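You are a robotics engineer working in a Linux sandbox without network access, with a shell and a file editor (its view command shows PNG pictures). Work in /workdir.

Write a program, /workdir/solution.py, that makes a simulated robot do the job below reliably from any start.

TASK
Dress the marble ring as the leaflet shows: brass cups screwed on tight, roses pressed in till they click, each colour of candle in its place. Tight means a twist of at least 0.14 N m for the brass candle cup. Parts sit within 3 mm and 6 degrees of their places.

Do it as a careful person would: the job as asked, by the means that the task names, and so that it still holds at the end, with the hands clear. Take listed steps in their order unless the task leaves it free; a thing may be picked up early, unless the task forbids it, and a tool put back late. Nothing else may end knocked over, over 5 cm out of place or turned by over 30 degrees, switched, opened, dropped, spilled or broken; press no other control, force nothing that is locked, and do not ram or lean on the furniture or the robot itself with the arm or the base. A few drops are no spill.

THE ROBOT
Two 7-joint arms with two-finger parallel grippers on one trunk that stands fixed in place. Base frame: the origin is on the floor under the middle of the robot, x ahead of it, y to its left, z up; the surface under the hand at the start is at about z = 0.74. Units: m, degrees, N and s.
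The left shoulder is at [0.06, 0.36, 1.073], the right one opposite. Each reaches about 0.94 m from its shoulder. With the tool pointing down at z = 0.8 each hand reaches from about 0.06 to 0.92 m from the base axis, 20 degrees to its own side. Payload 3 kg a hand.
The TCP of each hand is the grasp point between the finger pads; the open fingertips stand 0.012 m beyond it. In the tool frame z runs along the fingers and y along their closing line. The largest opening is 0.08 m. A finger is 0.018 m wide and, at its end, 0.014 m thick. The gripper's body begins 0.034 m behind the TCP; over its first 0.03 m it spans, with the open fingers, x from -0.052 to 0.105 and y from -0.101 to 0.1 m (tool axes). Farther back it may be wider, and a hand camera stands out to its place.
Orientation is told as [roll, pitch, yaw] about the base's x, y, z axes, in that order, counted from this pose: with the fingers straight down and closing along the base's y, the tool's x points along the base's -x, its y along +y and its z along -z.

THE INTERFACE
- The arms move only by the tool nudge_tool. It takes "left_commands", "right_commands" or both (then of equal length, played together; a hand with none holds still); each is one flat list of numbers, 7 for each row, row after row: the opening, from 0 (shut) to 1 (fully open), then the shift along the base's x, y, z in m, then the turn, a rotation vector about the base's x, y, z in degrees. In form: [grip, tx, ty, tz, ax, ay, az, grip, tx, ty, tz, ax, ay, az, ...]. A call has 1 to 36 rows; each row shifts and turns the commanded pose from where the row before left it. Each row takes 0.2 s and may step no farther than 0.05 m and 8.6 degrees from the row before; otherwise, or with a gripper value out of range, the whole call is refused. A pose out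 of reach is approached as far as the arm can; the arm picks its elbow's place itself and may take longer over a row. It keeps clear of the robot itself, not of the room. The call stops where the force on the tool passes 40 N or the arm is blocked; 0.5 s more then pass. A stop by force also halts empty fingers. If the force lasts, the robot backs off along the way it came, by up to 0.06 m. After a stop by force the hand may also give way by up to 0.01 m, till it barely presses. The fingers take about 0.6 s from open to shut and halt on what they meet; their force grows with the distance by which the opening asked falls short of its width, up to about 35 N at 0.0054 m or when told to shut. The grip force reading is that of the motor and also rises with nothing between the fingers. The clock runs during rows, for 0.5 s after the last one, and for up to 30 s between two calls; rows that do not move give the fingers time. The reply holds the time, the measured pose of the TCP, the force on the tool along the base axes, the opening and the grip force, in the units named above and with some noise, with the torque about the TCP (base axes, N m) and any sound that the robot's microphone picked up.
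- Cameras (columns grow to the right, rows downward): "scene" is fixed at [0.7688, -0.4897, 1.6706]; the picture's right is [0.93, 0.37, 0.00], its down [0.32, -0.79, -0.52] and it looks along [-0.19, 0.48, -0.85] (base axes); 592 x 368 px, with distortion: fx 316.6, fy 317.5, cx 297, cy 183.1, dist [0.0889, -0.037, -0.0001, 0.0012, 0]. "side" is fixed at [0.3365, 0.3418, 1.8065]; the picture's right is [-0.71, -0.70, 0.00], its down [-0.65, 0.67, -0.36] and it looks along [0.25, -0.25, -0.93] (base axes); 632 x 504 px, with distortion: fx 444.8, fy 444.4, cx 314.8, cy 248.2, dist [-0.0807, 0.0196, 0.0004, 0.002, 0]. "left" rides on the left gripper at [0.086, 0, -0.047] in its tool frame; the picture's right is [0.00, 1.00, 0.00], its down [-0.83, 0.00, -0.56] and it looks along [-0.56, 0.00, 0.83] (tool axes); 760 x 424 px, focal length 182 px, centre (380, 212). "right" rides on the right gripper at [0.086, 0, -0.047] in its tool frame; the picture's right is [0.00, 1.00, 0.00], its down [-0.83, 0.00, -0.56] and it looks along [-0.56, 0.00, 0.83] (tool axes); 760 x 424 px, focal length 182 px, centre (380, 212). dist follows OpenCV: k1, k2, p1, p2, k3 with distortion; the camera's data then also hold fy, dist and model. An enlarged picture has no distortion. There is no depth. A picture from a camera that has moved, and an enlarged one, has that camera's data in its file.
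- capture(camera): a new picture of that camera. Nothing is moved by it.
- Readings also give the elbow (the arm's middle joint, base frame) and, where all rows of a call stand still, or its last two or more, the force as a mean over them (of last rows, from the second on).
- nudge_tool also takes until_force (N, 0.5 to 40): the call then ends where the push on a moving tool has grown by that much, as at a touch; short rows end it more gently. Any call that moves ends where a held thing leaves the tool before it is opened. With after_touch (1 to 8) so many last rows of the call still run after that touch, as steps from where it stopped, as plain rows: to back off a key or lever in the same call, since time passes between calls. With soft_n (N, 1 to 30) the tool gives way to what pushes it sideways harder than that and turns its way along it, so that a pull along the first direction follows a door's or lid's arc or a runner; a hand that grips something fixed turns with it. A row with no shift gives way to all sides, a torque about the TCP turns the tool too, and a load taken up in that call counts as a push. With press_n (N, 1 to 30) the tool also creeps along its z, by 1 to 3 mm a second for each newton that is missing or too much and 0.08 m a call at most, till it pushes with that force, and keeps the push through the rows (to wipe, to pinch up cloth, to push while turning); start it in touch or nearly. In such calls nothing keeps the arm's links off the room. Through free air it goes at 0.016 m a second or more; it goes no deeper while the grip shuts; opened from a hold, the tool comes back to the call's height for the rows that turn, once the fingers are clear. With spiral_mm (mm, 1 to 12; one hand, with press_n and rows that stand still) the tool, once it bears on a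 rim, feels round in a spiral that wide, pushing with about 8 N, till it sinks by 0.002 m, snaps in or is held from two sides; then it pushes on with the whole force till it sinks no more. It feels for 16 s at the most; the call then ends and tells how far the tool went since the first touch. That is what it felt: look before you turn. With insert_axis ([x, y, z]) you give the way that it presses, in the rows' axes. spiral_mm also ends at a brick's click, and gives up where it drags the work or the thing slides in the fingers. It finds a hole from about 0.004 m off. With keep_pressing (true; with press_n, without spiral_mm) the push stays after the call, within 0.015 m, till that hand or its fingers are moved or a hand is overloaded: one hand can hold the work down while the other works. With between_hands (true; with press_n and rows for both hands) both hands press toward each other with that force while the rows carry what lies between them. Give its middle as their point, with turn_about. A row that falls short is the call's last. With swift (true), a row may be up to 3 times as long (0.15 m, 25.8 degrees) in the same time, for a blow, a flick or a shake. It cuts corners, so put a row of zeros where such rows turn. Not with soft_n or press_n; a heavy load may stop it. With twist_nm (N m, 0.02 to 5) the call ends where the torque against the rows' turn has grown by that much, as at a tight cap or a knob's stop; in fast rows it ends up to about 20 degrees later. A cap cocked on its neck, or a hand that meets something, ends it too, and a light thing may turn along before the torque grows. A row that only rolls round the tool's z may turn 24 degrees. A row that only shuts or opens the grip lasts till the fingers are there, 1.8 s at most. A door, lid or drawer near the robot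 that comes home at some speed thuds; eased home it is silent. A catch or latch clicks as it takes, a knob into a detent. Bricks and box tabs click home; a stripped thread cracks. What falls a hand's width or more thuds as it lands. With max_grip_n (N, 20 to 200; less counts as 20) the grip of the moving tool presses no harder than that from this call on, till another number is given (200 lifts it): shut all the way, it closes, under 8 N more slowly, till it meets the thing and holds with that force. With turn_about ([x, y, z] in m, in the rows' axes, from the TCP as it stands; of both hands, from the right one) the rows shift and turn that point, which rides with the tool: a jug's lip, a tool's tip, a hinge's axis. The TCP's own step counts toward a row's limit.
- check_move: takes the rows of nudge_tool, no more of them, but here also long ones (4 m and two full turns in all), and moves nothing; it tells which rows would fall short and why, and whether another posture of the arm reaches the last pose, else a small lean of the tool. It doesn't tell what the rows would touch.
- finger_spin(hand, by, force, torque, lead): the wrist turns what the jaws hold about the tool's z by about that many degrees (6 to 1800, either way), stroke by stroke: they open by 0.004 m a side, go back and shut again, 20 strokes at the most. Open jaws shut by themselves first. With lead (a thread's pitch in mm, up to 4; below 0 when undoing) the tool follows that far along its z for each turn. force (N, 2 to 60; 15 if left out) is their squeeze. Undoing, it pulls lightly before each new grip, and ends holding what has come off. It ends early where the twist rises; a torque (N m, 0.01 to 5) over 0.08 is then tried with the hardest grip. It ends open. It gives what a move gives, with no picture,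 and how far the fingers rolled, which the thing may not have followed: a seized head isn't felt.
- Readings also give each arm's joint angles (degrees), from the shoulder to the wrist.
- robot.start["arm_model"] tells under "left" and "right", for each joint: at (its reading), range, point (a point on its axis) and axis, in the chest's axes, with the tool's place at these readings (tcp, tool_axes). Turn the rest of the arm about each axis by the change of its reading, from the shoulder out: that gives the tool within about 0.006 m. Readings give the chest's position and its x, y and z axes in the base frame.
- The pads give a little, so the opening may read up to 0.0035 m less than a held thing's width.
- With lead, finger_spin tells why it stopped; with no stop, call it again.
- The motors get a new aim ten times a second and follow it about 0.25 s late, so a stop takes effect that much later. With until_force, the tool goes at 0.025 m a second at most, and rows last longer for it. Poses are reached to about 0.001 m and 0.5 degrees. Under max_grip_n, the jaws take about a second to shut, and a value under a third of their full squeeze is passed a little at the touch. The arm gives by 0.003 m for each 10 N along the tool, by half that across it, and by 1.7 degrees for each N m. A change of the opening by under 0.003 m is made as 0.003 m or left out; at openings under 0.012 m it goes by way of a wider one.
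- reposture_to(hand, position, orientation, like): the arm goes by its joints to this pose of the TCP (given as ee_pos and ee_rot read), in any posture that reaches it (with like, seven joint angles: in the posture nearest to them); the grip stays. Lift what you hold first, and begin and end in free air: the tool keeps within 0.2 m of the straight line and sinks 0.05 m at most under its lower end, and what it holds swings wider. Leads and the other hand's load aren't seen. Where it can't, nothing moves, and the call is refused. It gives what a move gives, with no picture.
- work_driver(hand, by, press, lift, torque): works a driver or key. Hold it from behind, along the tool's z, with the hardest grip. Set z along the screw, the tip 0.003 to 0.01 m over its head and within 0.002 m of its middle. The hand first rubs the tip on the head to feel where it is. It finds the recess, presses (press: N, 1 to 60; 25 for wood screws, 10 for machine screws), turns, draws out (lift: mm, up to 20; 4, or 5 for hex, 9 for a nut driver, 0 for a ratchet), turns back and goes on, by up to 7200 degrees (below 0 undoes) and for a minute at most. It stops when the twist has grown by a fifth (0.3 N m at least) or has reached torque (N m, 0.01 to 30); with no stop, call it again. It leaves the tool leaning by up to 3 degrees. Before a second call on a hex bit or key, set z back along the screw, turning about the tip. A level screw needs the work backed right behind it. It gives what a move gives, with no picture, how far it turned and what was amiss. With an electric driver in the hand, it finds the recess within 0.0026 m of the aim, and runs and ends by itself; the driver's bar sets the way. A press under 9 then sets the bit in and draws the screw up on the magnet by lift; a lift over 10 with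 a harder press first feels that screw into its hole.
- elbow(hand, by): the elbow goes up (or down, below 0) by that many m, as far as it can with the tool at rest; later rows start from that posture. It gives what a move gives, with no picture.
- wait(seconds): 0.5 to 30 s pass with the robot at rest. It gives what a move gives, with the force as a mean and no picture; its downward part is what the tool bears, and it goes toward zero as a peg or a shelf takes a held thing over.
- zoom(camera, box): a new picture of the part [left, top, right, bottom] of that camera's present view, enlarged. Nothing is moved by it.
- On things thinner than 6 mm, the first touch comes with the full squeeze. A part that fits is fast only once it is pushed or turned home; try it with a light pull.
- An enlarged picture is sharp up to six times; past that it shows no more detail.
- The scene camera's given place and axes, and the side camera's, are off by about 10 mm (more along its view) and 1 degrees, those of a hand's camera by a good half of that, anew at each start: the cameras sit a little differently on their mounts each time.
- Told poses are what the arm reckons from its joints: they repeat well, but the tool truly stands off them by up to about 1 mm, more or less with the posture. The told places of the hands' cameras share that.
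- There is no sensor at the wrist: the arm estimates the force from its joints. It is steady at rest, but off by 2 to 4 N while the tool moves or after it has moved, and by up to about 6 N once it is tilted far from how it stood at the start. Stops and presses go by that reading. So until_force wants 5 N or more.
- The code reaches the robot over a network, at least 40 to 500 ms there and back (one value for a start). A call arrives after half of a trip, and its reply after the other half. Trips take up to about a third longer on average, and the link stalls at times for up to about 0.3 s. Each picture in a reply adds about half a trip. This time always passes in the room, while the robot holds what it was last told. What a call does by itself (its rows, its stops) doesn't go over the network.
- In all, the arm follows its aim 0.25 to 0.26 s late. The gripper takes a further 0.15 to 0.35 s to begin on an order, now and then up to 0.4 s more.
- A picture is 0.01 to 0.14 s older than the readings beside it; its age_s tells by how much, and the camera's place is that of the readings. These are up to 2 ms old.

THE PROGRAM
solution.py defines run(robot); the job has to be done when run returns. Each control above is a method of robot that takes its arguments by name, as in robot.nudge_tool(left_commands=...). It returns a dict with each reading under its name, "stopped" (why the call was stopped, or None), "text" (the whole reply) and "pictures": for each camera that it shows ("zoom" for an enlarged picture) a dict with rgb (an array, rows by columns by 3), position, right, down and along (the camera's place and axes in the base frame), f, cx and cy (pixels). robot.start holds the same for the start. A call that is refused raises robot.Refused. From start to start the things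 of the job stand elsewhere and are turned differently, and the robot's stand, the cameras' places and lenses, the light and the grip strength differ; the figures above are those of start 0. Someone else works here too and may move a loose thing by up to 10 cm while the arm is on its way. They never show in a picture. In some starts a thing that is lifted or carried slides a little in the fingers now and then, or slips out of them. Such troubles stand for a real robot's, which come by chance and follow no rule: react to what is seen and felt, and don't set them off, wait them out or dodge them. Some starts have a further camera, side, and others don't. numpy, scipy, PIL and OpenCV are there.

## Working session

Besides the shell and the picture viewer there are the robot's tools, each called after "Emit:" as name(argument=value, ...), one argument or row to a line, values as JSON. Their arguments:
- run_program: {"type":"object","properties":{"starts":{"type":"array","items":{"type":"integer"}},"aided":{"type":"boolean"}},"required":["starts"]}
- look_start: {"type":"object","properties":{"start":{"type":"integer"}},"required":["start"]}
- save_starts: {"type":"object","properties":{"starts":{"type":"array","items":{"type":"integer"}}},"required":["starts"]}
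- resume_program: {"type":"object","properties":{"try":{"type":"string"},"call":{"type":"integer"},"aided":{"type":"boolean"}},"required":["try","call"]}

Start 0 reads:
time_s: 0.0
left_ee_pos: [0.5307, 0.2351, 1.0411]
left_ee_rot: [0.0, 0.1, 0.0]
left_ft_force: [0.0, 0.0, 0.0]
left_torque: [0.0, 0.0, 0.0]
left_opening: 0.0799
left_grasp_force: 0.2
left_joint angles: [8.4, -8.3, 6.3, 132.8, 1.1, 55.6, 14.0]
left_elbow: [0.0939, 0.3457, 1.398]
right_ee_pos: [0.5226, -0.2234, 1.023]
right_ee_rot: [0.0, 0.0, 0.0]
right_ft_force: [0.0, 0.0, 0.0]
right_torque: [0.0, 0.0, 0.0]
right_opening: 0.0799
right_grasp_force: 0.0
right_joint angles: [11.0, -7.8, 5.4, 135.1, 0.9, 52.7, 15.8]
right_elbow: [0.096, -0.3448, 1.3971]
chest position: [0.0, -0.0001, 1.0729]
chest axes: [[1.0, 0.0, 0.0], [0.0, 1.0, 0.0], [0.0, 0.0, 1.0]]
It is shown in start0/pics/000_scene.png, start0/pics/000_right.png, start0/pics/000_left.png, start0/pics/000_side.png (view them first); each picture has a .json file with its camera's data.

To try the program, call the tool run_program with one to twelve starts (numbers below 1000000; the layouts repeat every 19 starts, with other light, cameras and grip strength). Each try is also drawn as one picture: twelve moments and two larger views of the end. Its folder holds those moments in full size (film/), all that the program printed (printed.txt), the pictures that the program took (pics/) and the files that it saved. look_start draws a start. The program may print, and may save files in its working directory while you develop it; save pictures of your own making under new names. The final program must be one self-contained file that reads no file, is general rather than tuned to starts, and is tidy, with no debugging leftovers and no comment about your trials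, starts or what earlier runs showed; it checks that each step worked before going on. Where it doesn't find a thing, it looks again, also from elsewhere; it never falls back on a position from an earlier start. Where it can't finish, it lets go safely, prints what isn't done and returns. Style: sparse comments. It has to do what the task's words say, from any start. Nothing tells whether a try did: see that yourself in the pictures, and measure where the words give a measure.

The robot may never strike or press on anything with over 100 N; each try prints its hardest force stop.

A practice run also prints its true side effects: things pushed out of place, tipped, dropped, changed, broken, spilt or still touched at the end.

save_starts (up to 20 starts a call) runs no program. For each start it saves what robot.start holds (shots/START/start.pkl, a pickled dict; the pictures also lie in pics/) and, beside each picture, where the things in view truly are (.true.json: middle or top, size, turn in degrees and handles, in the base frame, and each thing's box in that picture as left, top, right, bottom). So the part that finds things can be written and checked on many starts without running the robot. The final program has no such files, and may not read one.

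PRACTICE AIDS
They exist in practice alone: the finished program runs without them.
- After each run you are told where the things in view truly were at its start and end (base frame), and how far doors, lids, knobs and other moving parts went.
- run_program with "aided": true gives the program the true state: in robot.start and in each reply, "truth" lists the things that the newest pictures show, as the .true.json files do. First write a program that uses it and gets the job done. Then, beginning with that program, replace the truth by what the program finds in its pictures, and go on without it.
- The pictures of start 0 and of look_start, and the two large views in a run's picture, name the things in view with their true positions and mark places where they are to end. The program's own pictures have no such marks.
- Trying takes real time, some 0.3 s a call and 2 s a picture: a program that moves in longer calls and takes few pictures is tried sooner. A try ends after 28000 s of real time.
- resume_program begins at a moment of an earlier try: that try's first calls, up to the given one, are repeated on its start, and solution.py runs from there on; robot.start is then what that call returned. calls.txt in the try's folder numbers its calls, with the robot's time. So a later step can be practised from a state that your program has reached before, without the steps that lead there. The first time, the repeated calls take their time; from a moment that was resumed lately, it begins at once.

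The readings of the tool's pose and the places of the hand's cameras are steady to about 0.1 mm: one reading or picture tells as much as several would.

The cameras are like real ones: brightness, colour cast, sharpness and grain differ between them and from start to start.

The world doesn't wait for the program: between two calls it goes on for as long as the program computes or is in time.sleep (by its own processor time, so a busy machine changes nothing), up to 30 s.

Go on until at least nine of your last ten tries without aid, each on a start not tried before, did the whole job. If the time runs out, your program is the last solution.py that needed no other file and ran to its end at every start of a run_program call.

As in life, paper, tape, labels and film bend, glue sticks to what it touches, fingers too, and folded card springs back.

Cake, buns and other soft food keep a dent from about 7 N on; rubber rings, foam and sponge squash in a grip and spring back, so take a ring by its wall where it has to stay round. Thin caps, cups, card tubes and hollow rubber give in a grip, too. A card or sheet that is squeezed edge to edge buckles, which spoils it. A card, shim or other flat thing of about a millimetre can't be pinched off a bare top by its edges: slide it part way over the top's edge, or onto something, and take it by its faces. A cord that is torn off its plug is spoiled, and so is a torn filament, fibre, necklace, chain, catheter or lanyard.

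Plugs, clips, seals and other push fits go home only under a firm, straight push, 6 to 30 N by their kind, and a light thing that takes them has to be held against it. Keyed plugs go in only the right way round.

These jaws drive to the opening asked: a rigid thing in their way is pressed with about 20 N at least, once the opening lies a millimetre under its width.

```bash
cd /workdir; ls -laR . | head -50; cat start0/pics/*.json; nproc; free -g; python3 -c "import numpy, scipy, cv2, PIL, sys; print(sys.version, numpy.__version__, scipy.__version__, cv2.__version__)"
```

```text
.:
total 16
drwxr-xr-x  4 agent agent 4096 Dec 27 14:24 .
drwxr-xr-x 22 root  root  4096 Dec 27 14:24 ..
drwxr-xr-x  2 agent agent 4096 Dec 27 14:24 pics
drwxr-xr-x  3 agent agent 4096 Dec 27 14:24 start0

./pics:
total 8
drwxr-xr-x 2 agent agent 4096 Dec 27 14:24 .
drwxr-xr-x 4 agent agent 4096 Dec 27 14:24 ..

./start0:
total 12
drwxr-xr-x 3 agent agent 4096 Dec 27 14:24 .
drwxr-xr-x 4 agent agent 4096 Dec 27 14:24 ..
drwxr-xr-x 2 agent agent 4096 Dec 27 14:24 pics

./start0/pics:
total 1792
drwxr-xr-x 2 agent agent   4096 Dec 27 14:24 .
drwxr-xr-x 3 agent agent   4096 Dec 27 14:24 ..
-rw-r--r-- 1 agent agent    193 Jan  1  1970 000_left.json
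-rw-r--r-- 1 agent agent 506143 Jan  1  1970 000_left.png
-rw-r--r-- 1 agent agent    196 Jan  1  1970 000_right.json
-rw-r--r-- 1 agent agent 428757 Jan  1  1970 000_right.png
-rw-r--r-- 1 agent agent    275 Jan  1  1970 000_scene.json
-rw-r--r-- 1 agent agent 374979 Jan  1  1970 000_scene.png
-rw-r--r-- 1 agent agent    274 Jan  1  1970 000_side.json
-rw-r--r-- 1 agent agent 492500 Jan  1  1970 000_side.png
{"position": [0.4452, 0.235, 1.0875], "right": [0.0005, 1.0, 0.0002], "down": [0.8272, -0.0005, 0.562], "along": [0.562, -0.0001, -0.8272], "f": 182.5, "cx": 380.0, "cy": 212.0, "age_s": 0.023}{"position": [0.4368, -0.2235, 1.0707], "right": [-0.0007, 1.0, -0.0007], "down": [0.8268, 0.001, 0.5624], "along": [0.5624, -0.0002, -0.8268], "f": 182.5, "cx": 380.0, "cy": 212.0, "age_s": 0.02}{"position": [0.7688, -0.4897, 1.6706], "right": [0.9282, 0.372, 0.0], "down": [0.3178, -0.7932, -0.5195], "along": [-0.1932, 0.4822, -0.8545], "f": 316.6, "cx": 297.0, "cy": 183.1, "fy": 317.5, "dist": [0.0889, -0.037, -0.0001, 0.0012, 0], "model": "radial", "age_s": 0.022}{"position": [0.3365, 0.3418, 1.8065], "right": [-0.7138, -0.7004, 0.0], "down": [-0.6546, 0.6672, -0.3555], "along": [0.249, -0.2537, -0.9347], "f": 444.8, "cx": 314.8, "cy": 248.2, "fy": 444.4, "dist": [-0.0807, 0.0196, 0.0004, 0.002, 0], "model": "radial", "age_s": 0.03}2
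               total        used        free      shared  buff/cache   available
Mem:               3           0           3           0           0           3
Swap:              0           0           0
3.13.15 (main, Aug  5 2026, 12:25:43) [GCC 15.3.0] 2.3.5 1.16.1 4.12.0
```

View /workdir/start0/pics/000_scene.png

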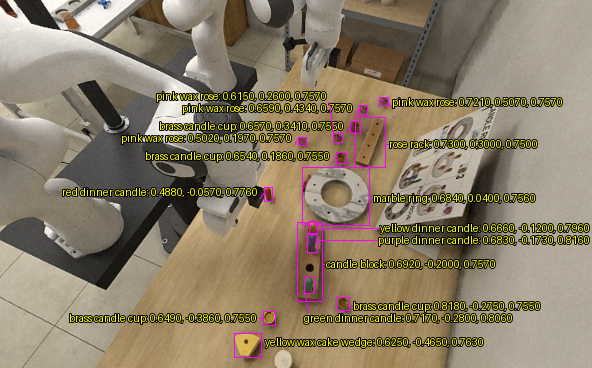

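View /workdir/start0/pics/000_right.png

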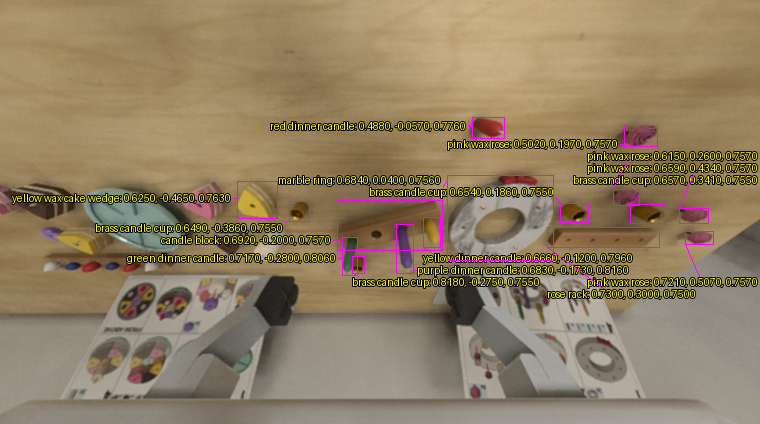

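View /workdir/start0/pics/000_left.png

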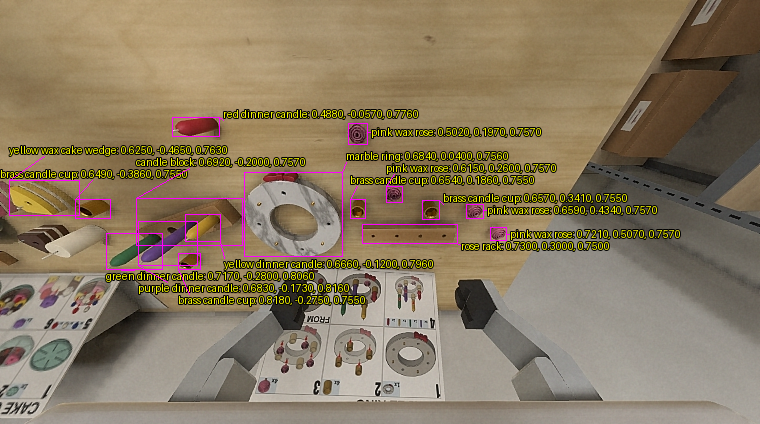

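View /workdir/start0/pics/000_side.png

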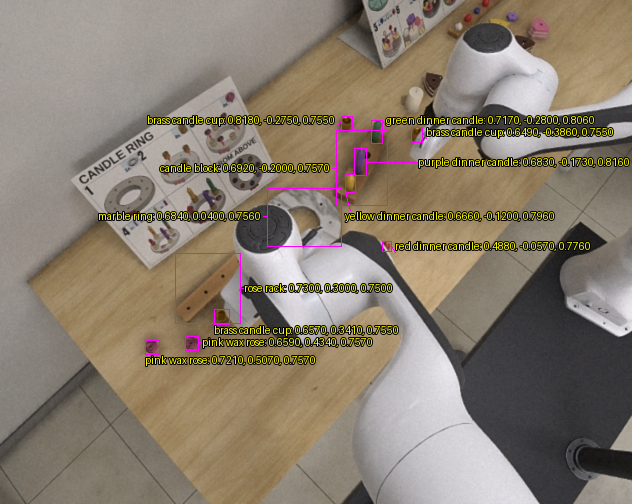

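Emit:
save_starts(
  starts=[0,1,2,3,4,5,6,7,8,9,10,11,12,13,14,15,16,17,18],
)

```text
shots/0: start.pkl, pics/000_scene.true.json, pics/000_right.true.json, pics/000_left.true.json, pics/000_side.true.json
shots/1: start.pkl, pics/000_scene.true.json, pics/000_right.true.json, pics/000_left.true.json, pics/000_side.true.json
shots/2: start.pkl, pics/000_scene.true.json, pics/000_right.true.json, pics/000_left.true.json, pics/000_side.true.json
shots/3: start.pkl, pics/000_scene.true.json, pics/000_right.true.json, pics/000_left.true.json, pics/000_side.true.json
shots/4: start.pkl, pics/000_scene.true.json, pics/000_right.true.json, pics/000_left.true.json, pics/000_side.true.json
shots/5: start.pkl, pics/000_scene.true.json, pics/000_right.true.json, pics/000_left.true.json, pics/000_side.true.json
shots/6: start.pkl, pics/000_scene.true.json, pics/000_right.true.json, pics/000_left.true.json, pics/000_side.true.json
shots/7: start.pkl, pics/000_scene.true.json, pics/000_right.true.json, pics/000_left.true.json, pics/000_side.true.json
shots/8: start.pkl, pics/000_scene.true.json, pics/000_right.true.json, pics/000_left.true.json, pics/000_side.true.json
shots/9: start.pkl, pics/000_scene.true.json, pics/000_right.true.json, pics/000_left.true.json, pics/000_side.true.json
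shots/10: start.pkl, pics/000_scene.true.json, pics/000_right.true.json, pics/000_left.true.json, pics/000_side.true.json
shots/11: start.pkl, pics/000_scene.true.json, pics/000_right.true.json, pics/000_left.true.json, pics/000_side.true.json
shots/12: start.pkl, pics/000_scene.true.json, pics/000_right.true.json, pics/000_left.true.json, pics/000_side.true.json
shots/13: start.pkl, pics/000_scene.true.json, pics/000_right.true.json, pics/000_left.true.json, pics/000_side.true.json
shots/14: start.pkl, pics/000_scene.true.json, pics/000_right.true.json, pics/000_left.true.json, pics/000_side.true.json
shots/15: start.pkl, pics/000_scene.true.json, pics/000_right.true.json, pics/000_left.true.json, pics/000_side.true.json
shots/16: start.pkl, pics/000_scene.true.json, pics/000_right.true.json, pics/000_left.true.json, pics/000_side.true.json
shots/17: start.pkl, pics/000_scene.true.json, pics/000_right.true.json, pics/000_left.true.json, pics/000_side.true.json
shots/18: start.pkl, pics/000_scene.true.json, pics/000_right.true.json, pics/000_left.true.json, pics/000_side.true.json
```

Emit:
look_start(
  start=1,
)

```text
time_s: 0.0
left_ee_pos: [0.5837, 0.298, 0.9947]
left_ee_rot: [0.0, 0.1, 0.0]
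left_ft_force: [0.0, 0.0, 0.0]
left_torque: [0.0, 0.0, 0.0]
left_opening: 0.08
left_grasp_force: 0.0
left_joint angles: [5.1, 1.9, 1.6, 128.3, -0.1, 49.9, 6.8]
left_elbow: [0.1519, 0.349, 1.386]
right_ee_pos: [0.5782, -0.2284, 1.022]
right_ee_rot: [0.0, 0.0, 0.0]
right_ft_force: [0.0, 0.0, 0.0]
right_torque: [0.0, 0.0, 0.0]
right_opening: 0.08
right_grasp_force: 0.0
right_joint angles: [9.8, 1.0, 4.5, 125.0, -0.1, 54.1, 14.3]
right_elbow: [0.1449, -0.3387, 1.388]
chest position: [-0.0, -0.0, 1.073]
chest axes: [[1.0, -0.0002, 0.0], [0.0002, 1.0, 0.0], [0.0, 0.0, 1.0]]
pictures: runs/002_start1/pics/000_scene.png, runs/002_start1/pics/000_right.png, runs/002_start1/pics/000_left.png, runs/002_start1/pics/000_side.png
```

```bash
cd /workdir; ls shots/0 shots/0/pics; cat shots/0/pics/000_left.true.json | python3 -m json.tool | head -400; python3 -c "
import pickle
s=pickle.load(open('shots/0/start.pkl','rb'))
for k,v in s.items():
    if k!='pictures': print(k,':',v)
for k,v in s['pictures'].items(): print(k,{a:(b if a!='rgb' else b.shape) for a,b in v.items()})
"
```

```text
shots/0:
pics
start.pkl

shots/0/pics:
000_left.json
000_left.png
000_left.true.json
000_right.json
000_right.png
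000_right.true.json
000_scene.json
000_scene.png
000_scene.true.json
000_side.json
000_side.png
000_side.true.json
{
    "time_s": 0.0,
    "things": [
        {
            "name": "red dinner candle",
            "centre": [
                0.488,
                -0.057,
                0.776
            ],
            "size": [
                0.021,
                0.021,
                0.073
            ],
            "yaw": -133.0,
            "tilt": 0,
            "foot_top_z": [
                0.74,
                0.813
            ],
            "box": [
                172,
                117,
                219,
                136
            ]
        },
        {
            "name": "yellow dinner candle",
            "centre": [
                0.666,
                -0.12,
                0.796
            ],
            "size": [
                0.021,
                0.021,
                0.093
            ],
            "yaw": -72.0,
            "tilt": 0,
            "foot_top_z": [
                0.75,
                0.843
            ],
            "box": [
                185,
                214,
                220,
                241
            ]
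        },
        {
            "name": "green dinner candle",
            "centre": [
                0.717,
                -0.28,
                0.806
            ],
            "size": [
                0.021,
                0.021,
                0.113
            ],
            "yaw": -72.0,
            "tilt": 0,
            "foot_top_z": [
                0.75,
                0.863
            ],
            "box": [
                106,
                233,
                162,
                269
            ]
        },
        {
            "name": "purple dinner candle",
            "centre": [
                0.683,
                -0.173,
                0.816
            ],
            "size": [
                0.021,
                0.021,
                0.133
            ],
            "yaw": -72.0,
            "tilt": 0,
            "foot_top_z": [
                0.75,
                0.883
            ],
            "box": [
                138,
                221,
                197,
                265
            ]
        },
        {
            "name": "brass candle cup",
            "centre": [
                0.654,
                0.186,
                0.755
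            ],
            "size": [
                0.03,
                0.03,
                0.03
            ],
            "yaw": 174.0,
            "tilt": 0,
            "foot_top_z": [
                0.74,
                0.77
            ],
            "box": [
                350,
                199,
                365,
                218
            ]
        },
        {
            "name": "brass candle cup",
            "centre": [
                0.657,
                0.341,
                0.755
            ],
            "size": [
                0.03,
                0.03,
                0.03
            ],
            "yaw": -123.0,
            "tilt": 0,
            "foot_top_z": [
                0.74,
                0.77
            ],
            "box": [
                422,
                200,
                439,
                219
            ]
        },
        {
            "name": "brass candle cup",
            "centre": [
                0.649,
                -0.386,
                0.755
            ],
            "size": [
                0.03,
                0.03,
                0.03
            ],
            "yaw": -143.0,
            "tilt": 0,
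            "foot_top_z": [
                0.74,
                0.77
            ],
            "box": [
                75,
                199,
                110,
                218
            ]
        },
        {
            "name": "brass candle cup",
            "centre": [
                0.818,
                -0.275,
                0.755
            ],
            "size": [
                0.03,
                0.03,
                0.03
            ],
            "yaw": 80.0,
            "tilt": 0,
            "foot_top_z": [
                0.74,
                0.77
            ],
            "box": [
                178,
                253,
                200,
                269
            ]
        },
        {
            "name": "pink wax rose",
            "centre": [
                0.721,
                0.507,
                0.757
            ],
            "size": [
                0.031,
                0.03,
                0.034
            ],
            "yaw": 48.0,
            "tilt": 0,
            "foot_top_z": [
                0.74,
                0.774
            ],
            "box": [
                490,
                227,
                506,
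                240
            ]
        },
        {
            "name": "pink wax rose",
            "centre": [
                0.659,
                0.434,
                0.757
            ],
            "size": [
                0.031,
                0.03,
                0.034
            ],
            "yaw": 80.0,
            "tilt": 0,
            "foot_top_z": [
                0.74,
                0.774
            ],
            "box": [
                466,
                204,
                483,
                218
            ]
        },
        {
            "name": "pink wax rose",
            "centre": [
                0.502,
                0.197,
                0.757
            ],
            "size": [
                0.031,
                0.03,
                0.034
            ],
            "yaw": 166.0,
            "tilt": 0,
            "foot_top_z": [
                0.74,
                0.774
            ],
            "box": [
                348,
                123,
                367,
                144
            ]
        },
        {
            "name": "pink wax rose",
            "centre": [
                0.615,
                0.26,
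                0.757
            ],
            "size": [
                0.031,
                0.03,
                0.034
            ],
            "yaw": -11.0,
            "tilt": 0,
            "foot_top_z": [
                0.74,
                0.774
            ],
            "box": [
                386,
                186,
                402,
                202
            ]
        },
        {
            "name": "candle block",
            "centre": [
                0.692,
                -0.2,
                0.757
            ],
            "size": [
                0.22,
                0.055,
                0.034
            ],
            "yaw": -72.0,
            "tilt": 0,
            "foot_top_z": [
                0.74,
                0.774
            ],
            "box": [
                136,
                198,
                242,
                245
            ]
        },
        {
            "name": "rose rack",
            "centre": [
                0.73,
                0.3,
                0.75
            ],
            "size": [
                0.22,
                0.045,
                0.02
            ],
            "yaw": -90.0,
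            "tilt": 0,
            "foot_top_z": [
                0.74,
                0.76
            ],
            "box": [
                362,
                224,
                457,
                243
            ]
        },
        {
            "name": "yellow wax cake wedge",
            "centre": [
                0.625,
                -0.465,
                0.763
            ],
            "size": [
                0.048,
                0.066,
                0.047
            ],
            "yaw": 110.0,
            "tilt": 0,
            "foot_top_z": [
                0.74,
                0.787
            ],
            "box": [
                9,
                180,
                79,
                215
            ]
        },
        {
            "name": "marble ring",
            "centre": [
                0.684,
                0.04,
                0.756
            ],
            "size": [
                0.207,
                0.22,
                0.032
            ],
            "yaw": -90.0,
            "tilt": 0,
            "foot_top_z": [
                0.74,
                0.772
            ],
            "box": [
                244,
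                172,
                342,
stopped : None
text : time_s: 0.0
left_ee_pos: [0.5307, 0.2351, 1.0411]
left_ee_rot: [0.0, 0.1, 0.0]
left_ft_force: [0.0, 0.0, 0.0]
left_torque: [0.0, 0.0, 0.0]
left_opening: 0.0799
left_grasp_force: 0.2
left_joint angles: [8.4, -8.3, 6.3, 132.8, 1.1, 55.6, 14.0]
left_elbow: [0.0939, 0.3457, 1.398]
right_ee_pos: [0.5226, -0.2234, 1.023]
right_ee_rot: [0.0, 0.0, 0.0]
right_ft_force: [0.0, 0.0, 0.0]
right_torque: [0.0, 0.0, 0.0]
right_opening: 0.0799
right_grasp_force: 0.0
right_joint angles: [11.0, -7.8, 5.4, 135.1, 0.9, 52.7, 15.8]
right_elbow: [0.096, -0.3448, 1.3971]
chest position: [0.0, -0.0001, 1.0729]
chest axes: [[1.0, 0.0, 0.0], [0.0, 1.0, 0.0], [0.0, 0.0, 1.0]]
time_s : 0.0
left_ee_pos : [0.5307, 0.2351, 1.0411]
left_ee_rot : [0.0, 0.1, 0.0]
left_ft_force : [0.0, 0.0, 0.0]
left_torque : [0.0, 0.0, 0.0]
left_opening : 0.0799
left_grasp_force : 0.2
left_joint angles : [8.4, -8.3, 6.3, 132.8, 1.1, 55.6, 14.0]
left_elbow : [0.0939, 0.3457, 1.398]
right_ee_pos : [0.5226, -0.2234, 1.023]
right_ee_rot : [0.0, 0.0, 0.0]
right_ft_force : [0.0, 0.0, 0.0]
right_torque : [0.0, 0.0, 0.0]
right_opening : 0.0799
right_grasp_force : 0.0
right_joint angles : [11.0, -7.8, 5.4, 135.1, 0.9, 52.7, 15.8]
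right_elbow : [0.096, -0.3448, 1.3971]
chest position : [0.0, -0.0001, 1.0729]
chest axes : [[1.0, 0.0, 0.0], [0.0, 1.0, 0.0], [0.0, 0.0, 1.0]]
arm_model : {'left': {'at': [8.37, -8.32, 6.35, 132.77, 1.1, 55.57, 13.98], 'range': [[-164.0, 164.0], [-99.0, 99.0], [-164.0, 164.0], [6.0, 174.0], [-164.0, 164.0], [-33.0, 179.0], [-209.0, 119.0]], 'point': [[0.06, 0.36, 0.0], [0.06, 0.36, 0.0], [0.0147, 0.3667, 0.3127], [0.0937, 0.3458, 0.3245], [0.4457, 0.2563, 0.1751], [0.4457, 0.2563, 0.1751], [0.531, 0.235, 0.068]], 'axis': [[0.0, 0.0, -1.0], [0.1455, 0.9894, 0.0], [0.1432, -0.0211, -0.9895], [0.2528, 0.9674, 0.016], [-0.7997, 0.1996, 0.5663], [0.2424, 0.9702, 0.0002], [0.001, -0.0005, 1.0]], 'slides': [False, False, False, False, False, False, False], 'tcp': [0.5309, 0.2351, -0.032], 'tool_axes': [[-1.0, 0.0007, 0.001], [0.0008, 1.0, 0.0005], [-0.001, 0.0005, -1.0]]}, 'right': {'at': [10.96, -7.81, 5.42, 135.07, 0.9, 52.73, 15.76], 'range': [[-164.0, 164.0], [-99.0, 99.0], [-164.0, 164.0], [6.0, 174.0], [-164.0, 164.0], [-33.0, 179.0], [-209.0, 119.0]], 'point': [[0.06, -0.36, 0.0], [0.06, -0.36, 0.0], [0.0179, -0.3682, 0.3131], [0.0963, -0.345, 0.3242], [0.438, -0.2472, 0.1572], [0.438, -0.2472, 0.1572], [0.5226, -0.2233, 0.0501]], 'axis': [[0.0, 0.0, 1.0], [-0.1901, 0.9818, 0.0], [-0.1334, -0.0258, 0.9907], [-0.281, 0.9596, -0.0128], [0.7656, 0.2161, -0.606], [-0.2719, 0.9623, -0.0003], [-0.0004, -0.0004, -1.0]], 'slides': [False, False, False, False, False, False, False], 'tcp': [0.5226, -0.2234, -0.0499], 'tool_axes': [[-1.0, -0.0003, 0.0004], [-0.0003, 1.0, -0.0004], [-0.0004, -0.0004, -1.0]]}}
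scene {'position': array([ 0.7688, -0.4897,  1.6706]), 'right': array([0.9282, 0.372 , 0.    ]), 'down': array([ 0.3178, -0.7932, -0.5195]), 'along': array([-0.1932,  0.4822, -0.8545]), 'f': 316.6, 'cx': 297.0, 'cy': 183.1, 'fy': 317.5, 'dist': array([ 0.0889, -0.037 , -0.0001,  0.0012,  0.    ]), 'model': 'radial', 'age_s': 0.022, 'rgb': (368, 592, 3)}
right {'position': array([ 0.4368, -0.2235,  1.0707]), 'right': array([-7.e-04,  1.e+00, -7.e-04]), 'down': array([0.8268, 0.001 , 0.5624]), 'along': array([ 5.624e-01, -2.000e-04, -8.268e-01]), 'f': 182.5, 'cx': 380.0, 'cy': 212.0, 'age_s': 0.02, 'rgb': (424, 760, 3)}
left {'position': array([0.4452, 0.235 , 1.0875]), 'right': array([5.e-04, 1.e+00, 2.e-04]), 'down': array([ 8.272e-01, -5.000e-04,  5.620e-01]), 'along': array([ 5.620e-01, -1.000e-04, -8.272e-01]), 'f': 182.5, 'cx': 380.0, 'cy': 212.0, 'age_s': 0.023, 'rgb': (424, 760, 3)}
side {'position': array([0.3365, 0.3418, 1.8065]), 'right': array([-0.7138, -0.7004,  0.    ]), 'down': array([-0.6546,  0.6672, -0.3555]), 'along': array([ 0.249 , -0.2537, -0.9347]), 'f': 444.8, 'cx': 314.8, 'cy': 248.2, 'fy': 444.4, 'dist': array([-0.0807,  0.0196,  0.0004,  0.002 ,  0.    ]), 'model': 'radial', 'age_s': 0.03, 'rgb': (504, 632, 3)}
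```

View /workdir/runs/002_start1/pics/000_scene.png

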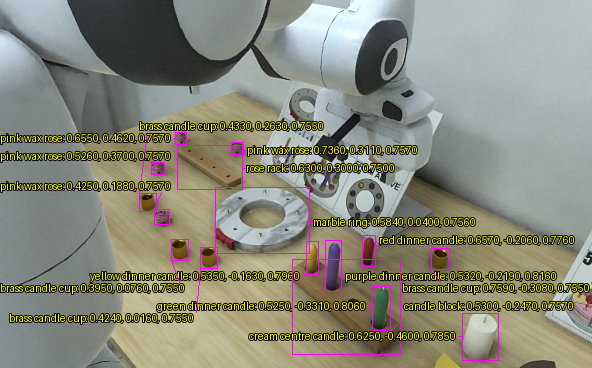

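```bash
cd /workdir; cat > tab.py <<'E'
import json,glob,pickle,sys
for s in range(19):
    things={}
    extra=set()
    for f in sorted(glob.glob(f'shots/{s}/pics/*.true.json')):
        d=json.load(open(f))
        extra|=set(d.keys())
        for t in d['things']:
            things[(t['name'],tuple(t.get('centre',t.get('top',[]))))]=t
    st=pickle.load(open(f'shots/{s}/start.pkl','rb'))
    print('==',s,st['left_ee_pos'],st['right_ee_pos'],{k:(v['rgb'].shape[:2],round(v['f']),[round(float(x),2) for x in v['position']]) for k,v in st['pictures'].items()}, extra)
    for k,t in sorted(things.items()):
        print('   ',t['name'],t.get('centre'),t.get('size'),t.get('yaw'),t.get('tilt'),t.get('foot_top_z'),{a:b for a,b in t.items() if a not in('name','centre','size','yaw','tilt','foot_top_z','box')})
E
python3 tab.py | head -150
```

```text
== 0 [0.5307, 0.2351, 1.0411] [0.5226, -0.2234, 1.023] {'scene': ((368, 592), 317, [0.77, -0.49, 1.67]), 'right': ((424, 760), 182, [0.44, -0.22, 1.07]), 'left': ((424, 760), 182, [0.45, 0.23, 1.09]), 'side': ((504, 632), 445, [0.34, 0.34, 1.81])} {'things', 'time_s'}
    brass candle cup [0.649, -0.386, 0.755] [0.03, 0.03, 0.03] -143.0 0 [0.74, 0.77] {}
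    brass candle cup [0.654, 0.186, 0.755] [0.03, 0.03, 0.03] 174.0 0 [0.74, 0.77] {}
    brass candle cup [0.657, 0.341, 0.755] [0.03, 0.03, 0.03] -123.0 0 [0.74, 0.77] {}
    brass candle cup [0.818, -0.275, 0.755] [0.03, 0.03, 0.03] 80.0 0 [0.74, 0.77] {}
    candle block [0.692, -0.2, 0.757] [0.22, 0.055, 0.034] -72.0 0 [0.74, 0.774] {}
    green dinner candle [0.717, -0.28, 0.806] [0.021, 0.021, 0.113] -72.0 0 [0.75, 0.863] {}
    marble ring [0.684, 0.04, 0.756] [0.207, 0.22, 0.032] -90.0 0 [0.74, 0.772] {}
    pink wax rose [0.502, 0.197, 0.757] [0.031, 0.03, 0.034] 166.0 0 [0.74, 0.774] {}
    pink wax rose [0.615, 0.26, 0.757] [0.031, 0.03, 0.034] -11.0 0 [0.74, 0.774] {}
    pink wax rose [0.659, 0.434, 0.757] [0.031, 0.03, 0.034] 80.0 0 [0.74, 0.774] {}
    pink wax rose [0.721, 0.507, 0.757] [0.031, 0.03, 0.034] 48.0 0 [0.74, 0.774] {}
    purple dinner candle [0.683, -0.173, 0.816] [0.021, 0.021, 0.133] -72.0 0 [0.75, 0.883] {}
    red dinner candle [0.488, -0.057, 0.776] [0.021, 0.021, 0.073] -133.0 0 [0.74, 0.813] {}
    rose rack [0.73, 0.3, 0.75] [0.22, 0.045, 0.02] -90.0 0 [0.74, 0.76] {}
    yellow dinner candle [0.666, -0.12, 0.796] [0.021, 0.021, 0.093] -72.0 0 [0.75, 0.843] {}
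    yellow wax cake wedge [0.625, -0.465, 0.763] [0.048, 0.066, 0.047] 110.0 0 [0.74, 0.787] {}
== 1 [0.5837, 0.298, 0.9947] [0.5782, -0.2284, 1.022] {'scene': ((368, 592), 484, [0.03, -0.61, 1.43]), 'right': ((424, 760), 182, [0.49, -0.23, 1.07]), 'left': ((424, 760), 182, [0.5, 0.3, 1.04]), 'side': ((504, 632), 554, [0.6, 0.06, 1.88])} {'things', 'time_s'}
    brass candle cup [0.395, 0.076, 0.755] [0.03, 0.03, 0.03] 84.0 0 [0.74, 0.77] {}
    brass candle cup [0.424, 0.016, 0.755] [0.03, 0.03, 0.03] 57.0 0 [0.74, 0.77] {}
    brass candle cup [0.433, 0.263, 0.755] [0.03, 0.03, 0.03] -47.0 0 [0.74, 0.77] {}
    brass candle cup [0.759, -0.308, 0.755] [0.03, 0.03, 0.03] -169.0 0 [0.74, 0.77] {}
    candle block [0.53, -0.247, 0.757] [0.22, 0.055, 0.034] -94.0 0 [0.74, 0.774] {}
    cream centre candle [0.625, -0.46, 0.785] [0.042, 0.042, 0.09] -90.0 0 [0.74, 0.83] {}
    green dinner candle [0.525, -0.331, 0.806] [0.021, 0.021, 0.113] -94.0 0 [0.75, 0.863] {}
    marble ring [0.584, 0.04, 0.756] [0.207, 0.22, 0.032] -90.0 0 [0.74, 0.772] {}
    pink wax rose [0.425, 0.188, 0.757] [0.031, 0.03, 0.034] 107.0 0 [0.74, 0.774] {}
    pink wax rose [0.526, 0.37, 0.757] [0.031, 0.03, 0.034] 156.0 0 [0.74, 0.774] {}
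    pink wax rose [0.655, 0.462, 0.757] [0.031, 0.03, 0.034] 3.0 0 [0.74, 0.774] {}
    pink wax rose [0.736, 0.311, 0.757] [0.031, 0.03, 0.034] 87.0 0 [0.74, 0.774] {}
    purple dinner candle [0.532, -0.219, 0.816] [0.021, 0.021, 0.133] -94.0 0 [0.75, 0.883] {}
    red dinner candle [0.657, -0.206, 0.776] [0.021, 0.021, 0.073] 136.0 0 [0.74, 0.813] {}
    rose rack [0.63, 0.3, 0.75] [0.22, 0.045, 0.02] -90.0 0 [0.74, 0.76] {}
    yellow dinner candle [0.535, -0.163, 0.796] [0.021, 0.021, 0.093] -94.0 0 [0.75, 0.843] {}
== 2 [0.5654, 0.2099, 0.9861] [0.5471, -0.2474, 1.0278] {'scene': ((368, 592), 388, [0.92, 0.62, 1.44]), 'right': ((424, 760), 182, [0.46, -0.25, 1.08]), 'left': ((424, 760), 182, [0.48, 0.21, 1.03]), 'side': ((504, 632), 630, [0.3, 0.37, 2.09])} {'things', 'time_s'}
    brass candle cup [0.464, -0.134, 0.755] [0.03, 0.03, 0.03] -108.0 0 [0.74, 0.77] {}
    brass candle cup [0.641, -0.397, 0.755] [0.03, 0.03, 0.03] 79.0 0 [0.74, 0.77] {}
    brass candle cup [0.804, 0.199, 0.755] [0.03, 0.03, 0.03] -25.0 0 [0.74, 0.77] {}
    brass candle cup [0.846, 0.269, 0.755] [0.03, 0.03, 0.03] 118.0 0 [0.74, 0.77] {}
    candle block [0.653, -0.206, 0.757] [0.22, 0.055, 0.034] -73.0 0 [0.74, 0.774] {}
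    green dinner candle [0.677, -0.286, 0.806] [0.021, 0.021, 0.113] -73.0 0 [0.75, 0.863] {}
    marble ring [0.684, 0.04, 0.756] [0.207, 0.22, 0.032] -90.0 0 [0.74, 0.772] {}
    pink wax rose [0.542, 0.279, 0.757] [0.031, 0.03, 0.034] 121.0 0 [0.74, 0.774] {}
    pink wax rose [0.59, 0.391, 0.757] [0.031, 0.03, 0.034] -172.0 0 [0.74, 0.774] {}
    pink wax rose [0.621, 0.187, 0.757] [0.031, 0.03, 0.034] 56.0 0 [0.74, 0.774] {}
    pink wax rose [0.67, 0.291, 0.757] [0.031, 0.03, 0.034] 165.0 0 [0.74, 0.774] {}
    purple dinner candle [0.645, -0.179, 0.816] [0.021, 0.021, 0.133] -73.0 0 [0.75, 0.883] {}
    red dinner candle [0.543, 0.004, 0.776] [0.021, 0.021, 0.073] 92.0 0 [0.74, 0.813] {}
    rose rack [0.73, 0.3, 0.75] [0.22, 0.045, 0.02] -90.0 0 [0.74, 0.76] {}
    yellow dinner candle [0.628, -0.125, 0.796] [0.021, 0.021, 0.093] -73.0 0 [0.75, 0.843] {}
    yellow wax cake wedge [0.625, -0.465, 0.763] [0.048, 0.066, 0.047] 110.0 0 [0.74, 0.787] {}
== 3 [0.5522, 0.1623, 1.0519] [0.5138, -0.3637, 1.0623] {'scene': ((368, 592), 347, [0.83, -0.46, 1.66]), 'right': ((424, 760), 182, [0.43, -0.36, 1.11]), 'left': ((424, 760), 182, [0.47, 0.16, 1.1]), 'side': ((504, 632), 548, [0.34, 0.15, 1.81])} {'things', 'time_s'}
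    brass candle cup [0.43, 0.23, 0.755] [0.03, 0.03, 0.03] 50.0 0 [0.74, 0.77] {}
    brass candle cup [0.516, -0.252, 0.755] [0.03, 0.03, 0.03] 70.0 0 [0.74, 0.77] {}
    brass candle cup [0.675, 0.451, 0.755] [0.03, 0.03, 0.03] -155.0 0 [0.74, 0.77] {}
    brass candle cup [0.747, -0.356, 0.755] [0.03, 0.03, 0.03] -140.0 0 [0.74, 0.77] {}
    candle block [0.609, -0.254, 0.757] [0.22, 0.055, 0.034] -85.0 0 [0.74, 0.774] {}
    cream centre candle [0.625, -0.51, 0.785] [0.042, 0.042, 0.09] -90.0 0 [0.74, 0.83] {}
    green dinner candle [0.617, -0.338, 0.806] [0.021, 0.021, 0.113] -85.0 0 [0.75, 0.863] {}
    pink wax rose [0.486, 0.275, 0.757] [0.031, 0.03, 0.034] 13.0 0 [0.74, 0.774] {}
    pink wax rose [0.499, 0.222, 0.757] [0.031, 0.03, 0.034] -94.0 0 [0.74, 0.774] {}
    pink wax rose [0.733, 0.143, 0.757] [0.031, 0.03, 0.034] -26.0 0 [0.74, 0.774] {}
    pink wax rose [0.814, 0.317, 0.757] [0.031, 0.03, 0.034] -21.0 0 [0.74, 0.774] {}
    purple dinner candle [0.607, -0.226, 0.816] [0.021, 0.021, 0.133] -85.0 0 [0.75, 0.883] {}
    red dinner candle [0.708, -0.231, 0.776] [0.021, 0.021, 0.073] -47.0 0 [0.74, 0.813] {}
    rose rack [0.63, 0.25, 0.75] [0.22, 0.045, 0.02] -90.0 0 [0.74, 0.76] {}
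    yellow dinner candle [0.601, -0.17, 0.796] [0.021, 0.021, 0.093] -85.0 0 [0.75, 0.843] {}
    yellow wax cake wedge [0.525, -0.515, 0.763] [0.048, 0.066, 0.047] 110.0 0 [0.74, 0.787] {}
== 4 [0.5443, 0.1087, 0.9993] [0.4575, -0.4155, 1.0013] {'scene': ((368, 592), 386, [0.79, -0.6, 1.58]), 'right': ((424, 760), 182, [0.37, -0.42, 1.05]), 'left': ((424, 760), 182, [0.46, 0.11, 1.05]), 'side': ((504, 632), 508, [0.32, -0.18, 1.82])} {'things', 'time_s'}
    brass candle cup [0.465, -0.283, 0.755] [0.03, 0.03, 0.03] 132.0 0 [0.74, 0.77] {}
    brass candle cup [0.514, 0.138, 0.755] [0.03, 0.03, 0.03] -129.0 0 [0.74, 0.77] {}
    brass candle cup [0.701, 0.172, 0.755] [0.03, 0.03, 0.03] -149.0 0 [0.74, 0.77] {}
    brass candle cup [0.791, -0.325, 0.755] [0.03, 0.03, 0.03] -107.0 0 [0.74, 0.77] {}
    cream centre candle [0.625, -0.51, 0.785] [0.042, 0.042, 0.09] -90.0 0 [0.74, 0.83] {}
    green dinner candle [0.641, -0.339, 0.806] [0.021, 0.021, 0.113] -103.0 0 [0.75, 0.863] {}
    marble ring [0.584, -0.01, 0.756] [0.207, 0.22, 0.032] -90.0 0 [0.74, 0.772] {}
    pink wax rose [0.38, 0.023, 0.757] [0.031, 0.03, 0.034] 85.0 0 [0.74, 0.774] {}
    pink wax rose [0.448, 0.15, 0.757] [0.031, 0.03, 0.034] 117.0 0 [0.74, 0.774] {}
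    pink wax rose [0.562, 0.214, 0.757] [0.031, 0.03, 0.034] -122.0 0 [0.74, 0.774] {}
    pink wax rose [0.74, 0.315, 0.757] [0.031, 0.03, 0.034] 130.0 0 [0.74, 0.774] {}
    purple dinner candle [0.666, -0.23, 0.816] [0.021, 0.021, 0.133] -103.0 0 [0.75, 0.883] {}
    red dinner candle [0.502, -0.199, 0.776] [0.021, 0.021, 0.073] -143.0 0 [0.74, 0.813] {}
    rose rack [0.63, 0.25, 0.75] [0.22, 0.045, 0.02] -90.0 0 [0.74, 0.76] {}
    yellow dinner candle [0.678, -0.175, 0.796] [0.021, 0.021, 0.093] -103.0 0 [0.75, 0.843] {}
    yellow wax cake wedge [0.525, -0.515, 0.763] [0.048, 0.066, 0.047] 110.0 0 [0.74, 0.787] {}
== 5 [0.629, 0.2174, 1.0618] [0.507, -0.1856, 1.0735] {'scene': ((368, 592), 351, [0.73, -0.4, 1.65]), 'right': ((424, 760), 182, [0.42, -0.19, 1.12]), 'left': ((424, 760), 182, [0.54, 0.22, 1.11]), 'side': ((504, 632), 584, [0.28, 0.95, 1.18])} {'things', 'time_s'}
    brass candle cup [0.417, 0.287, 0.755] [0.03, 0.03, 0.03] -172.0 0 [0.74, 0.77] {}
    brass candle cup [0.681, -0.052, 0.755] [0.03, 0.03, 0.03] -110.0 0 [0.74, 0.77] {}
    brass candle cup [0.72, -0.175, 0.755] [0.03, 0.03, 0.03] -139.0 0 [0.74, 0.77] {}
    brass candle cup [0.727, 0.236, 0.755] [0.03, 0.03, 0.03] -121.0 0 [0.74, 0.77] {}
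    candle block [0.643, -0.201, 0.757] [0.22, 0.055, 0.034] -96.0 0 [0.74, 0.774] {}
    green dinner candle [0.635, -0.285, 0.806] [0.021, 0.021, 0.113] -96.0 0 [0.75, 0.863] {}
    leaflet [0.872, 0.077, 0.873] [0.42, 0.193, 0.265] -92.0 0 [0.74, 1.005] {}
    marble ring [0.584, 0.09, 0.756] [0.207, 0.22, 0.032] -90.0 0 [0.74, 0.772] {}
    pink wax rose [0.41, 0.178, 0.757] [0.031, 0.03, 0.034] 143.0 0 [0.74, 0.774] {}
    pink wax rose [0.506, 0.324, 0.757] [0.031, 0.03, 0.034] -75.0 0 [0.74, 0.774] {}
    pink wax rose [0.589, 0.502, 0.757] [0.031, 0.03, 0.034] 88.0 0 [0.74, 0.774] {}
    pink wax rose [0.765, 0.475, 0.757] [0.031, 0.03, 0.034] 121.0 0 [0.74, 0.774] {}
    purple dinner candle [0.646, -0.173, 0.816] [0.021, 0.021, 0.133] -96.0 0 [0.75, 0.883] {}
    red dinner candle [0.549, -0.277, 0.776] [0.021, 0.021, 0.073] 86.0 0 [0.74, 0.813] {}
    rose rack [0.63, 0.35, 0.75] [0.22, 0.045, 0.02] -90.0 0 [0.74, 0.76] {}
    yellow dinner candle [0.651, -0.117, 0.796] [0.021, 0.021, 0.093] -96.0 0 [0.75, 0.843] {}
== 6 [0.6122, 0.1498, 1.0522] [0.5456, -0.4367, 0.9957] {'scene': ((368, 592), 402, [0.37, 0.6, 1.52]), 'right': ((424, 760), 182, [0.46, -0.44, 1.04]), 'left': ((424, 760), 182, [0.53, 0.15, 1.1]), 'side': ((504, 632), 495, [0.21, -0.12, 1.76])} {'things', 'time_s'}
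    brass candle cup [0.42, 0.097, 0.755] [0.03, 0.03, 0.03] 93.0 0 [0.74, 0.77] {}
    brass candle cup [0.437, -0.399, 0.755] [0.03, 0.03, 0.03] 22.0 0 [0.74, 0.77] {}
    brass candle cup [0.51, -0.323, 0.755] [0.03, 0.03, 0.03] 121.0 0 [0.74, 0.77] {}
    brass candle cup [0.759, 0.132, 0.755] [0.03, 0.03, 0.03] 36.0 0 [0.74, 0.77] {}
    candle block [0.632, -0.34, 0.757] [0.22, 0.055, 0.034] -98.0 0 [0.74, 0.774] {}
    cream centre candle [0.625, -0.56, 0.785] [0.042, 0.042, 0.09] -90.0 0 [0.74, 0.83] {}
    green dinner candle [0.62, -0.423, 0.806] [0.021, 0.021, 0.113] -98.0 0 [0.75, 0.863] {}
    pink wax rose [0.513, 0.126, 0.757] [0.031, 0.03, 0.034] 104.0 0 [0.74, 0.774] {}
    pink wax rose [0.52, 0.326, 0.757] [0.031, 0.03, 0.034] -5.0 0 [0.74, 0.774] {}
    pink wax rose [0.706, 0.17, 0.757] [0.031, 0.03, 0.034] 96.0 0 [0.74, 0.774] {}
    pink wax rose [0.787, 0.251, 0.757] [0.031, 0.03, 0.034] 126.0 0 [0.74, 0.774] {}
    purple dinner candle [0.636, -0.312, 0.816] [0.021, 0.021, 0.133] -98.0 0 [0.75, 0.883] {}
    red dinner candle [0.47, -0.21, 0.776] [0.021, 0.021, 0.073] 98.0 0 [0.74, 0.813] {}
    rose rack [0.63, 0.2, 0.75] [0.22, 0.045, 0.02] -90.0 0 [0.74, 0.76] {}
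    yellow dinner candle [0.644, -0.257, 0.796] [0.021, 0.021, 0.093] -98.0 0 [0.75, 0.843] {}
    yellow wax cake wedge [0.525, -0.565, 0.763] [0.048, 0.066, 0.047] 110.0 0 [0.74, 0.787] {}
== 7 [0.5586, 0.1378, 1.0732] [0.4455, -0.345, 1.0518] {'scene': ((368, 592), 336, [0.87, 0.65, 1.51]), 'right': ((424, 760), 182, [0.36, -0.34, 1.1]), 'left': ((424, 760), 182, [0.47, 0.14, 1.12]), 'side': ((504, 632), 630, [-0.01, 0.63, 1.48])} {'things', 'time_s'}
    brass candle cup [0.431, -0.295, 0.755] [0.03, 0.03, 0.03] 24.0 0 [0.74, 0.77] {}
    brass candle cup [0.721, 0.225, 0.755] [0.03, 0.03, 0.03] -177.0 0 [0.74, 0.77] {}
    brass candle cup [0.734, 0.391, 0.755] [0.03, 0.03, 0.03] 141.0 0 [0.74, 0.77] {}
    brass candle cup [0.739, -0.426, 0.755] [0.03, 0.03, 0.03] 163.0 0 [0.74, 0.77] {}
    candle block [0.59, -0.302, 0.757] [0.22, 0.055, 0.034] -72.0 0 [0.74, 0.774] {}
    green dinner candle [0.616, -0.381, 0.806] [0.021, 0.021, 0.113] -72.0 0 [0.75, 0.863] {}
    marble ring [0.584, -0.06, 0.756] [0.207, 0.22, 0.032] -90.0 0 [0.74, 0.772] {}
    pink wax rose [0.338, 0.084, 0.757] [0.031, 0.03, 0.034] 27.0 0 [0.74, 0.774] {}
    pink wax rose [0.349, 0.168, 0.757] [0.031, 0.03, 0.034] 20.0 0 [0.74, 0.774] {}
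    pink wax rose [0.656, 0.348, 0.757] [0.031, 0.03, 0.034] 162.0 0 [0.74, 0.774] {}
    pink wax rose [0.688, -0.217, 0.757] [0.031, 0.03, 0.034] -78.0 0 [0.74, 0.774] {}
    purple dinner candle [0.581, -0.275, 0.816] [0.021, 0.021, 0.133] -72.0 0 [0.75, 0.883] {}
    red dinner candle [0.685, -0.302, 0.776] [0.021, 0.021, 0.073] -44.0 0 [0.74, 0.813] {}
    rose rack [0.63, 0.2, 0.75] [0.22, 0.045, 0.02] -90.0 0 [0.74, 0.76] {}
    yellow dinner candle [0.563, -0.222, 0.796] [0.021, 0.021, 0.093] -72.0 0 [0.75, 0.843] {}
    yellow wax cake wedge [0.525, -0.565, 0.763] [0.048, 0.066, 0.047] 110.0 0 [0.74, 0.787] {}
== 8 [0.5727, 0.2407, 1.049] [0.4755, -0.2467, 1.0457] {'scene': ((368, 592), 391, [0.85, -0.39, 1.57]), 'right': ((424, 760), 182, [0.39, -0.25, 1.09]), 'left': ((424, 760), 182, [0.49, 0.24, 1.1]), 'side': ((504, 632), 537, [0.26, -0.05, 1.72])} {'things', 'time_s'}
    brass candle cup [0.414, -0.097, 0.755] [0.03, 0.03, 0.03] -38.0 0 [0.74, 0.77] {}
    brass candle cup [0.442, -0.176, 0.755] [0.03, 0.03, 0.03] 106.0 0 [0.74, 0.77] {}
    brass candle cup [0.449, 0.242, 0.755] [0.03, 0.03, 0.03] 138.0 0 [0.74, 0.77] {}
    brass candle cup [0.762, -0.209, 0.755] [0.03, 0.03, 0.03] 108.0 0 [0.74, 0.77] {}
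    candle block [0.631, -0.202, 0.757] [0.22, 0.055, 0.034] -91.0 0 [0.74, 0.774] {}
    green dinner candle [0.63, -0.286, 0.806] [0.021, 0.021, 0.113] -91.0 0 [0.75, 0.863] {}
    marble ring [0.584, 0.04, 0.756] [0.207, 0.22, 0.032] -90.0 0 [0.74, 0.772] {}
    pink wax rose [0.388, 0.113, 0.757] [0.031, 0.03, 0.034] 128.0 0 [0.74, 0.774] {}
    pink wax rose [0.457, 0.363, 0.757] [0.031, 0.03, 0.034] -34.0 0 [0.74, 0.774] {}
    pink wax rose [0.527, 0.36, 0.757] [0.031, 0.03, 0.034] 88.0 0 [0.74, 0.774] {}
    pink wax rose [0.708, 0.215, 0.757] [0.031, 0.03, 0.034] 30.0 0 [0.74, 0.774] {}
    purple dinner candle [0.632, -0.174, 0.816] [0.021, 0.021, 0.133] -91.0 0 [0.75, 0.883] {}
    red dinner candle [0.513, -0.141, 0.776] [0.021, 0.021, 0.073] 8.0 0 [0.74, 0.813] {}Traceback (most recent call last):
  File "/workdir/tab.py", line 13, in <module>
    print('   ',t['name'],t.get('centre'),t.get('size'),t.get('yaw'),t.get('tilt'),t.get('foot_top_z'),{a:b for a,b in t.items() if a not in('name','centre','size','yaw','tilt','foot_top_z','box')})
    ~~~~~^^^^^^^^^^^^^^^^^^^^^^^^^^^^^^^^^^^^^^^^^^^^^^^^^^^^^^^^^^^^^^^^^^^^^^^^^^^^^^^^^^^^^^^^^^^^^^^^^^^^^^^^^^^^^^^^^^^^^^^^^^^^^^^^^^^^^^^^^^^^^^^^^^^^^^^^^^^^^^^^^^^^^^^^^^^^^^^^^^^^^^^^^^^^^
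BrokenPipeError: [Errno 32] Broken pipe
```

```bash
cd /workdir; mkdir -p v; cat > sheet.py <<'E'
import pickle,numpy as np,cv2
for cam in ['scene','left','right','side']:
    ims=[]
    for s in range(19):
        st=pickle.load(open(f'shots/{s}/start.pkl','rb'))
        if cam in st['pictures']:
            im=st['pictures'][cam]['rgb'][...,::-1].copy()
            im=cv2.resize(im,(600,int(600*im.shape[0]/im.shape[1])))
            c=np.zeros((400,600,3),np.uint8); c[:min(400,im.shape[0])]=im[:400]
            cv2.putText(c,str(s),(5,25),0,0.9,(0,0,255),2)
            ims.append(c)
    while len(ims)%9: ims.append(np.zeros_like(ims[0]))
    for k in range(len(ims)//9):
        g=np.vstack([np.hstack(ims[k*9+r*3:k*9+r*3+3]) for r in range(3)])
        cv2.imwrite(f'v/{cam}{k}.jpg',g)
E
python3 sheet.py; ls v
```

```text
left0.jpg
left1.jpg
left2.jpg
right0.jpg
right1.jpg
right2.jpg
scene0.jpg
scene1.jpg
scene2.jpg
side0.jpg
side1.jpg
side2.jpg
```

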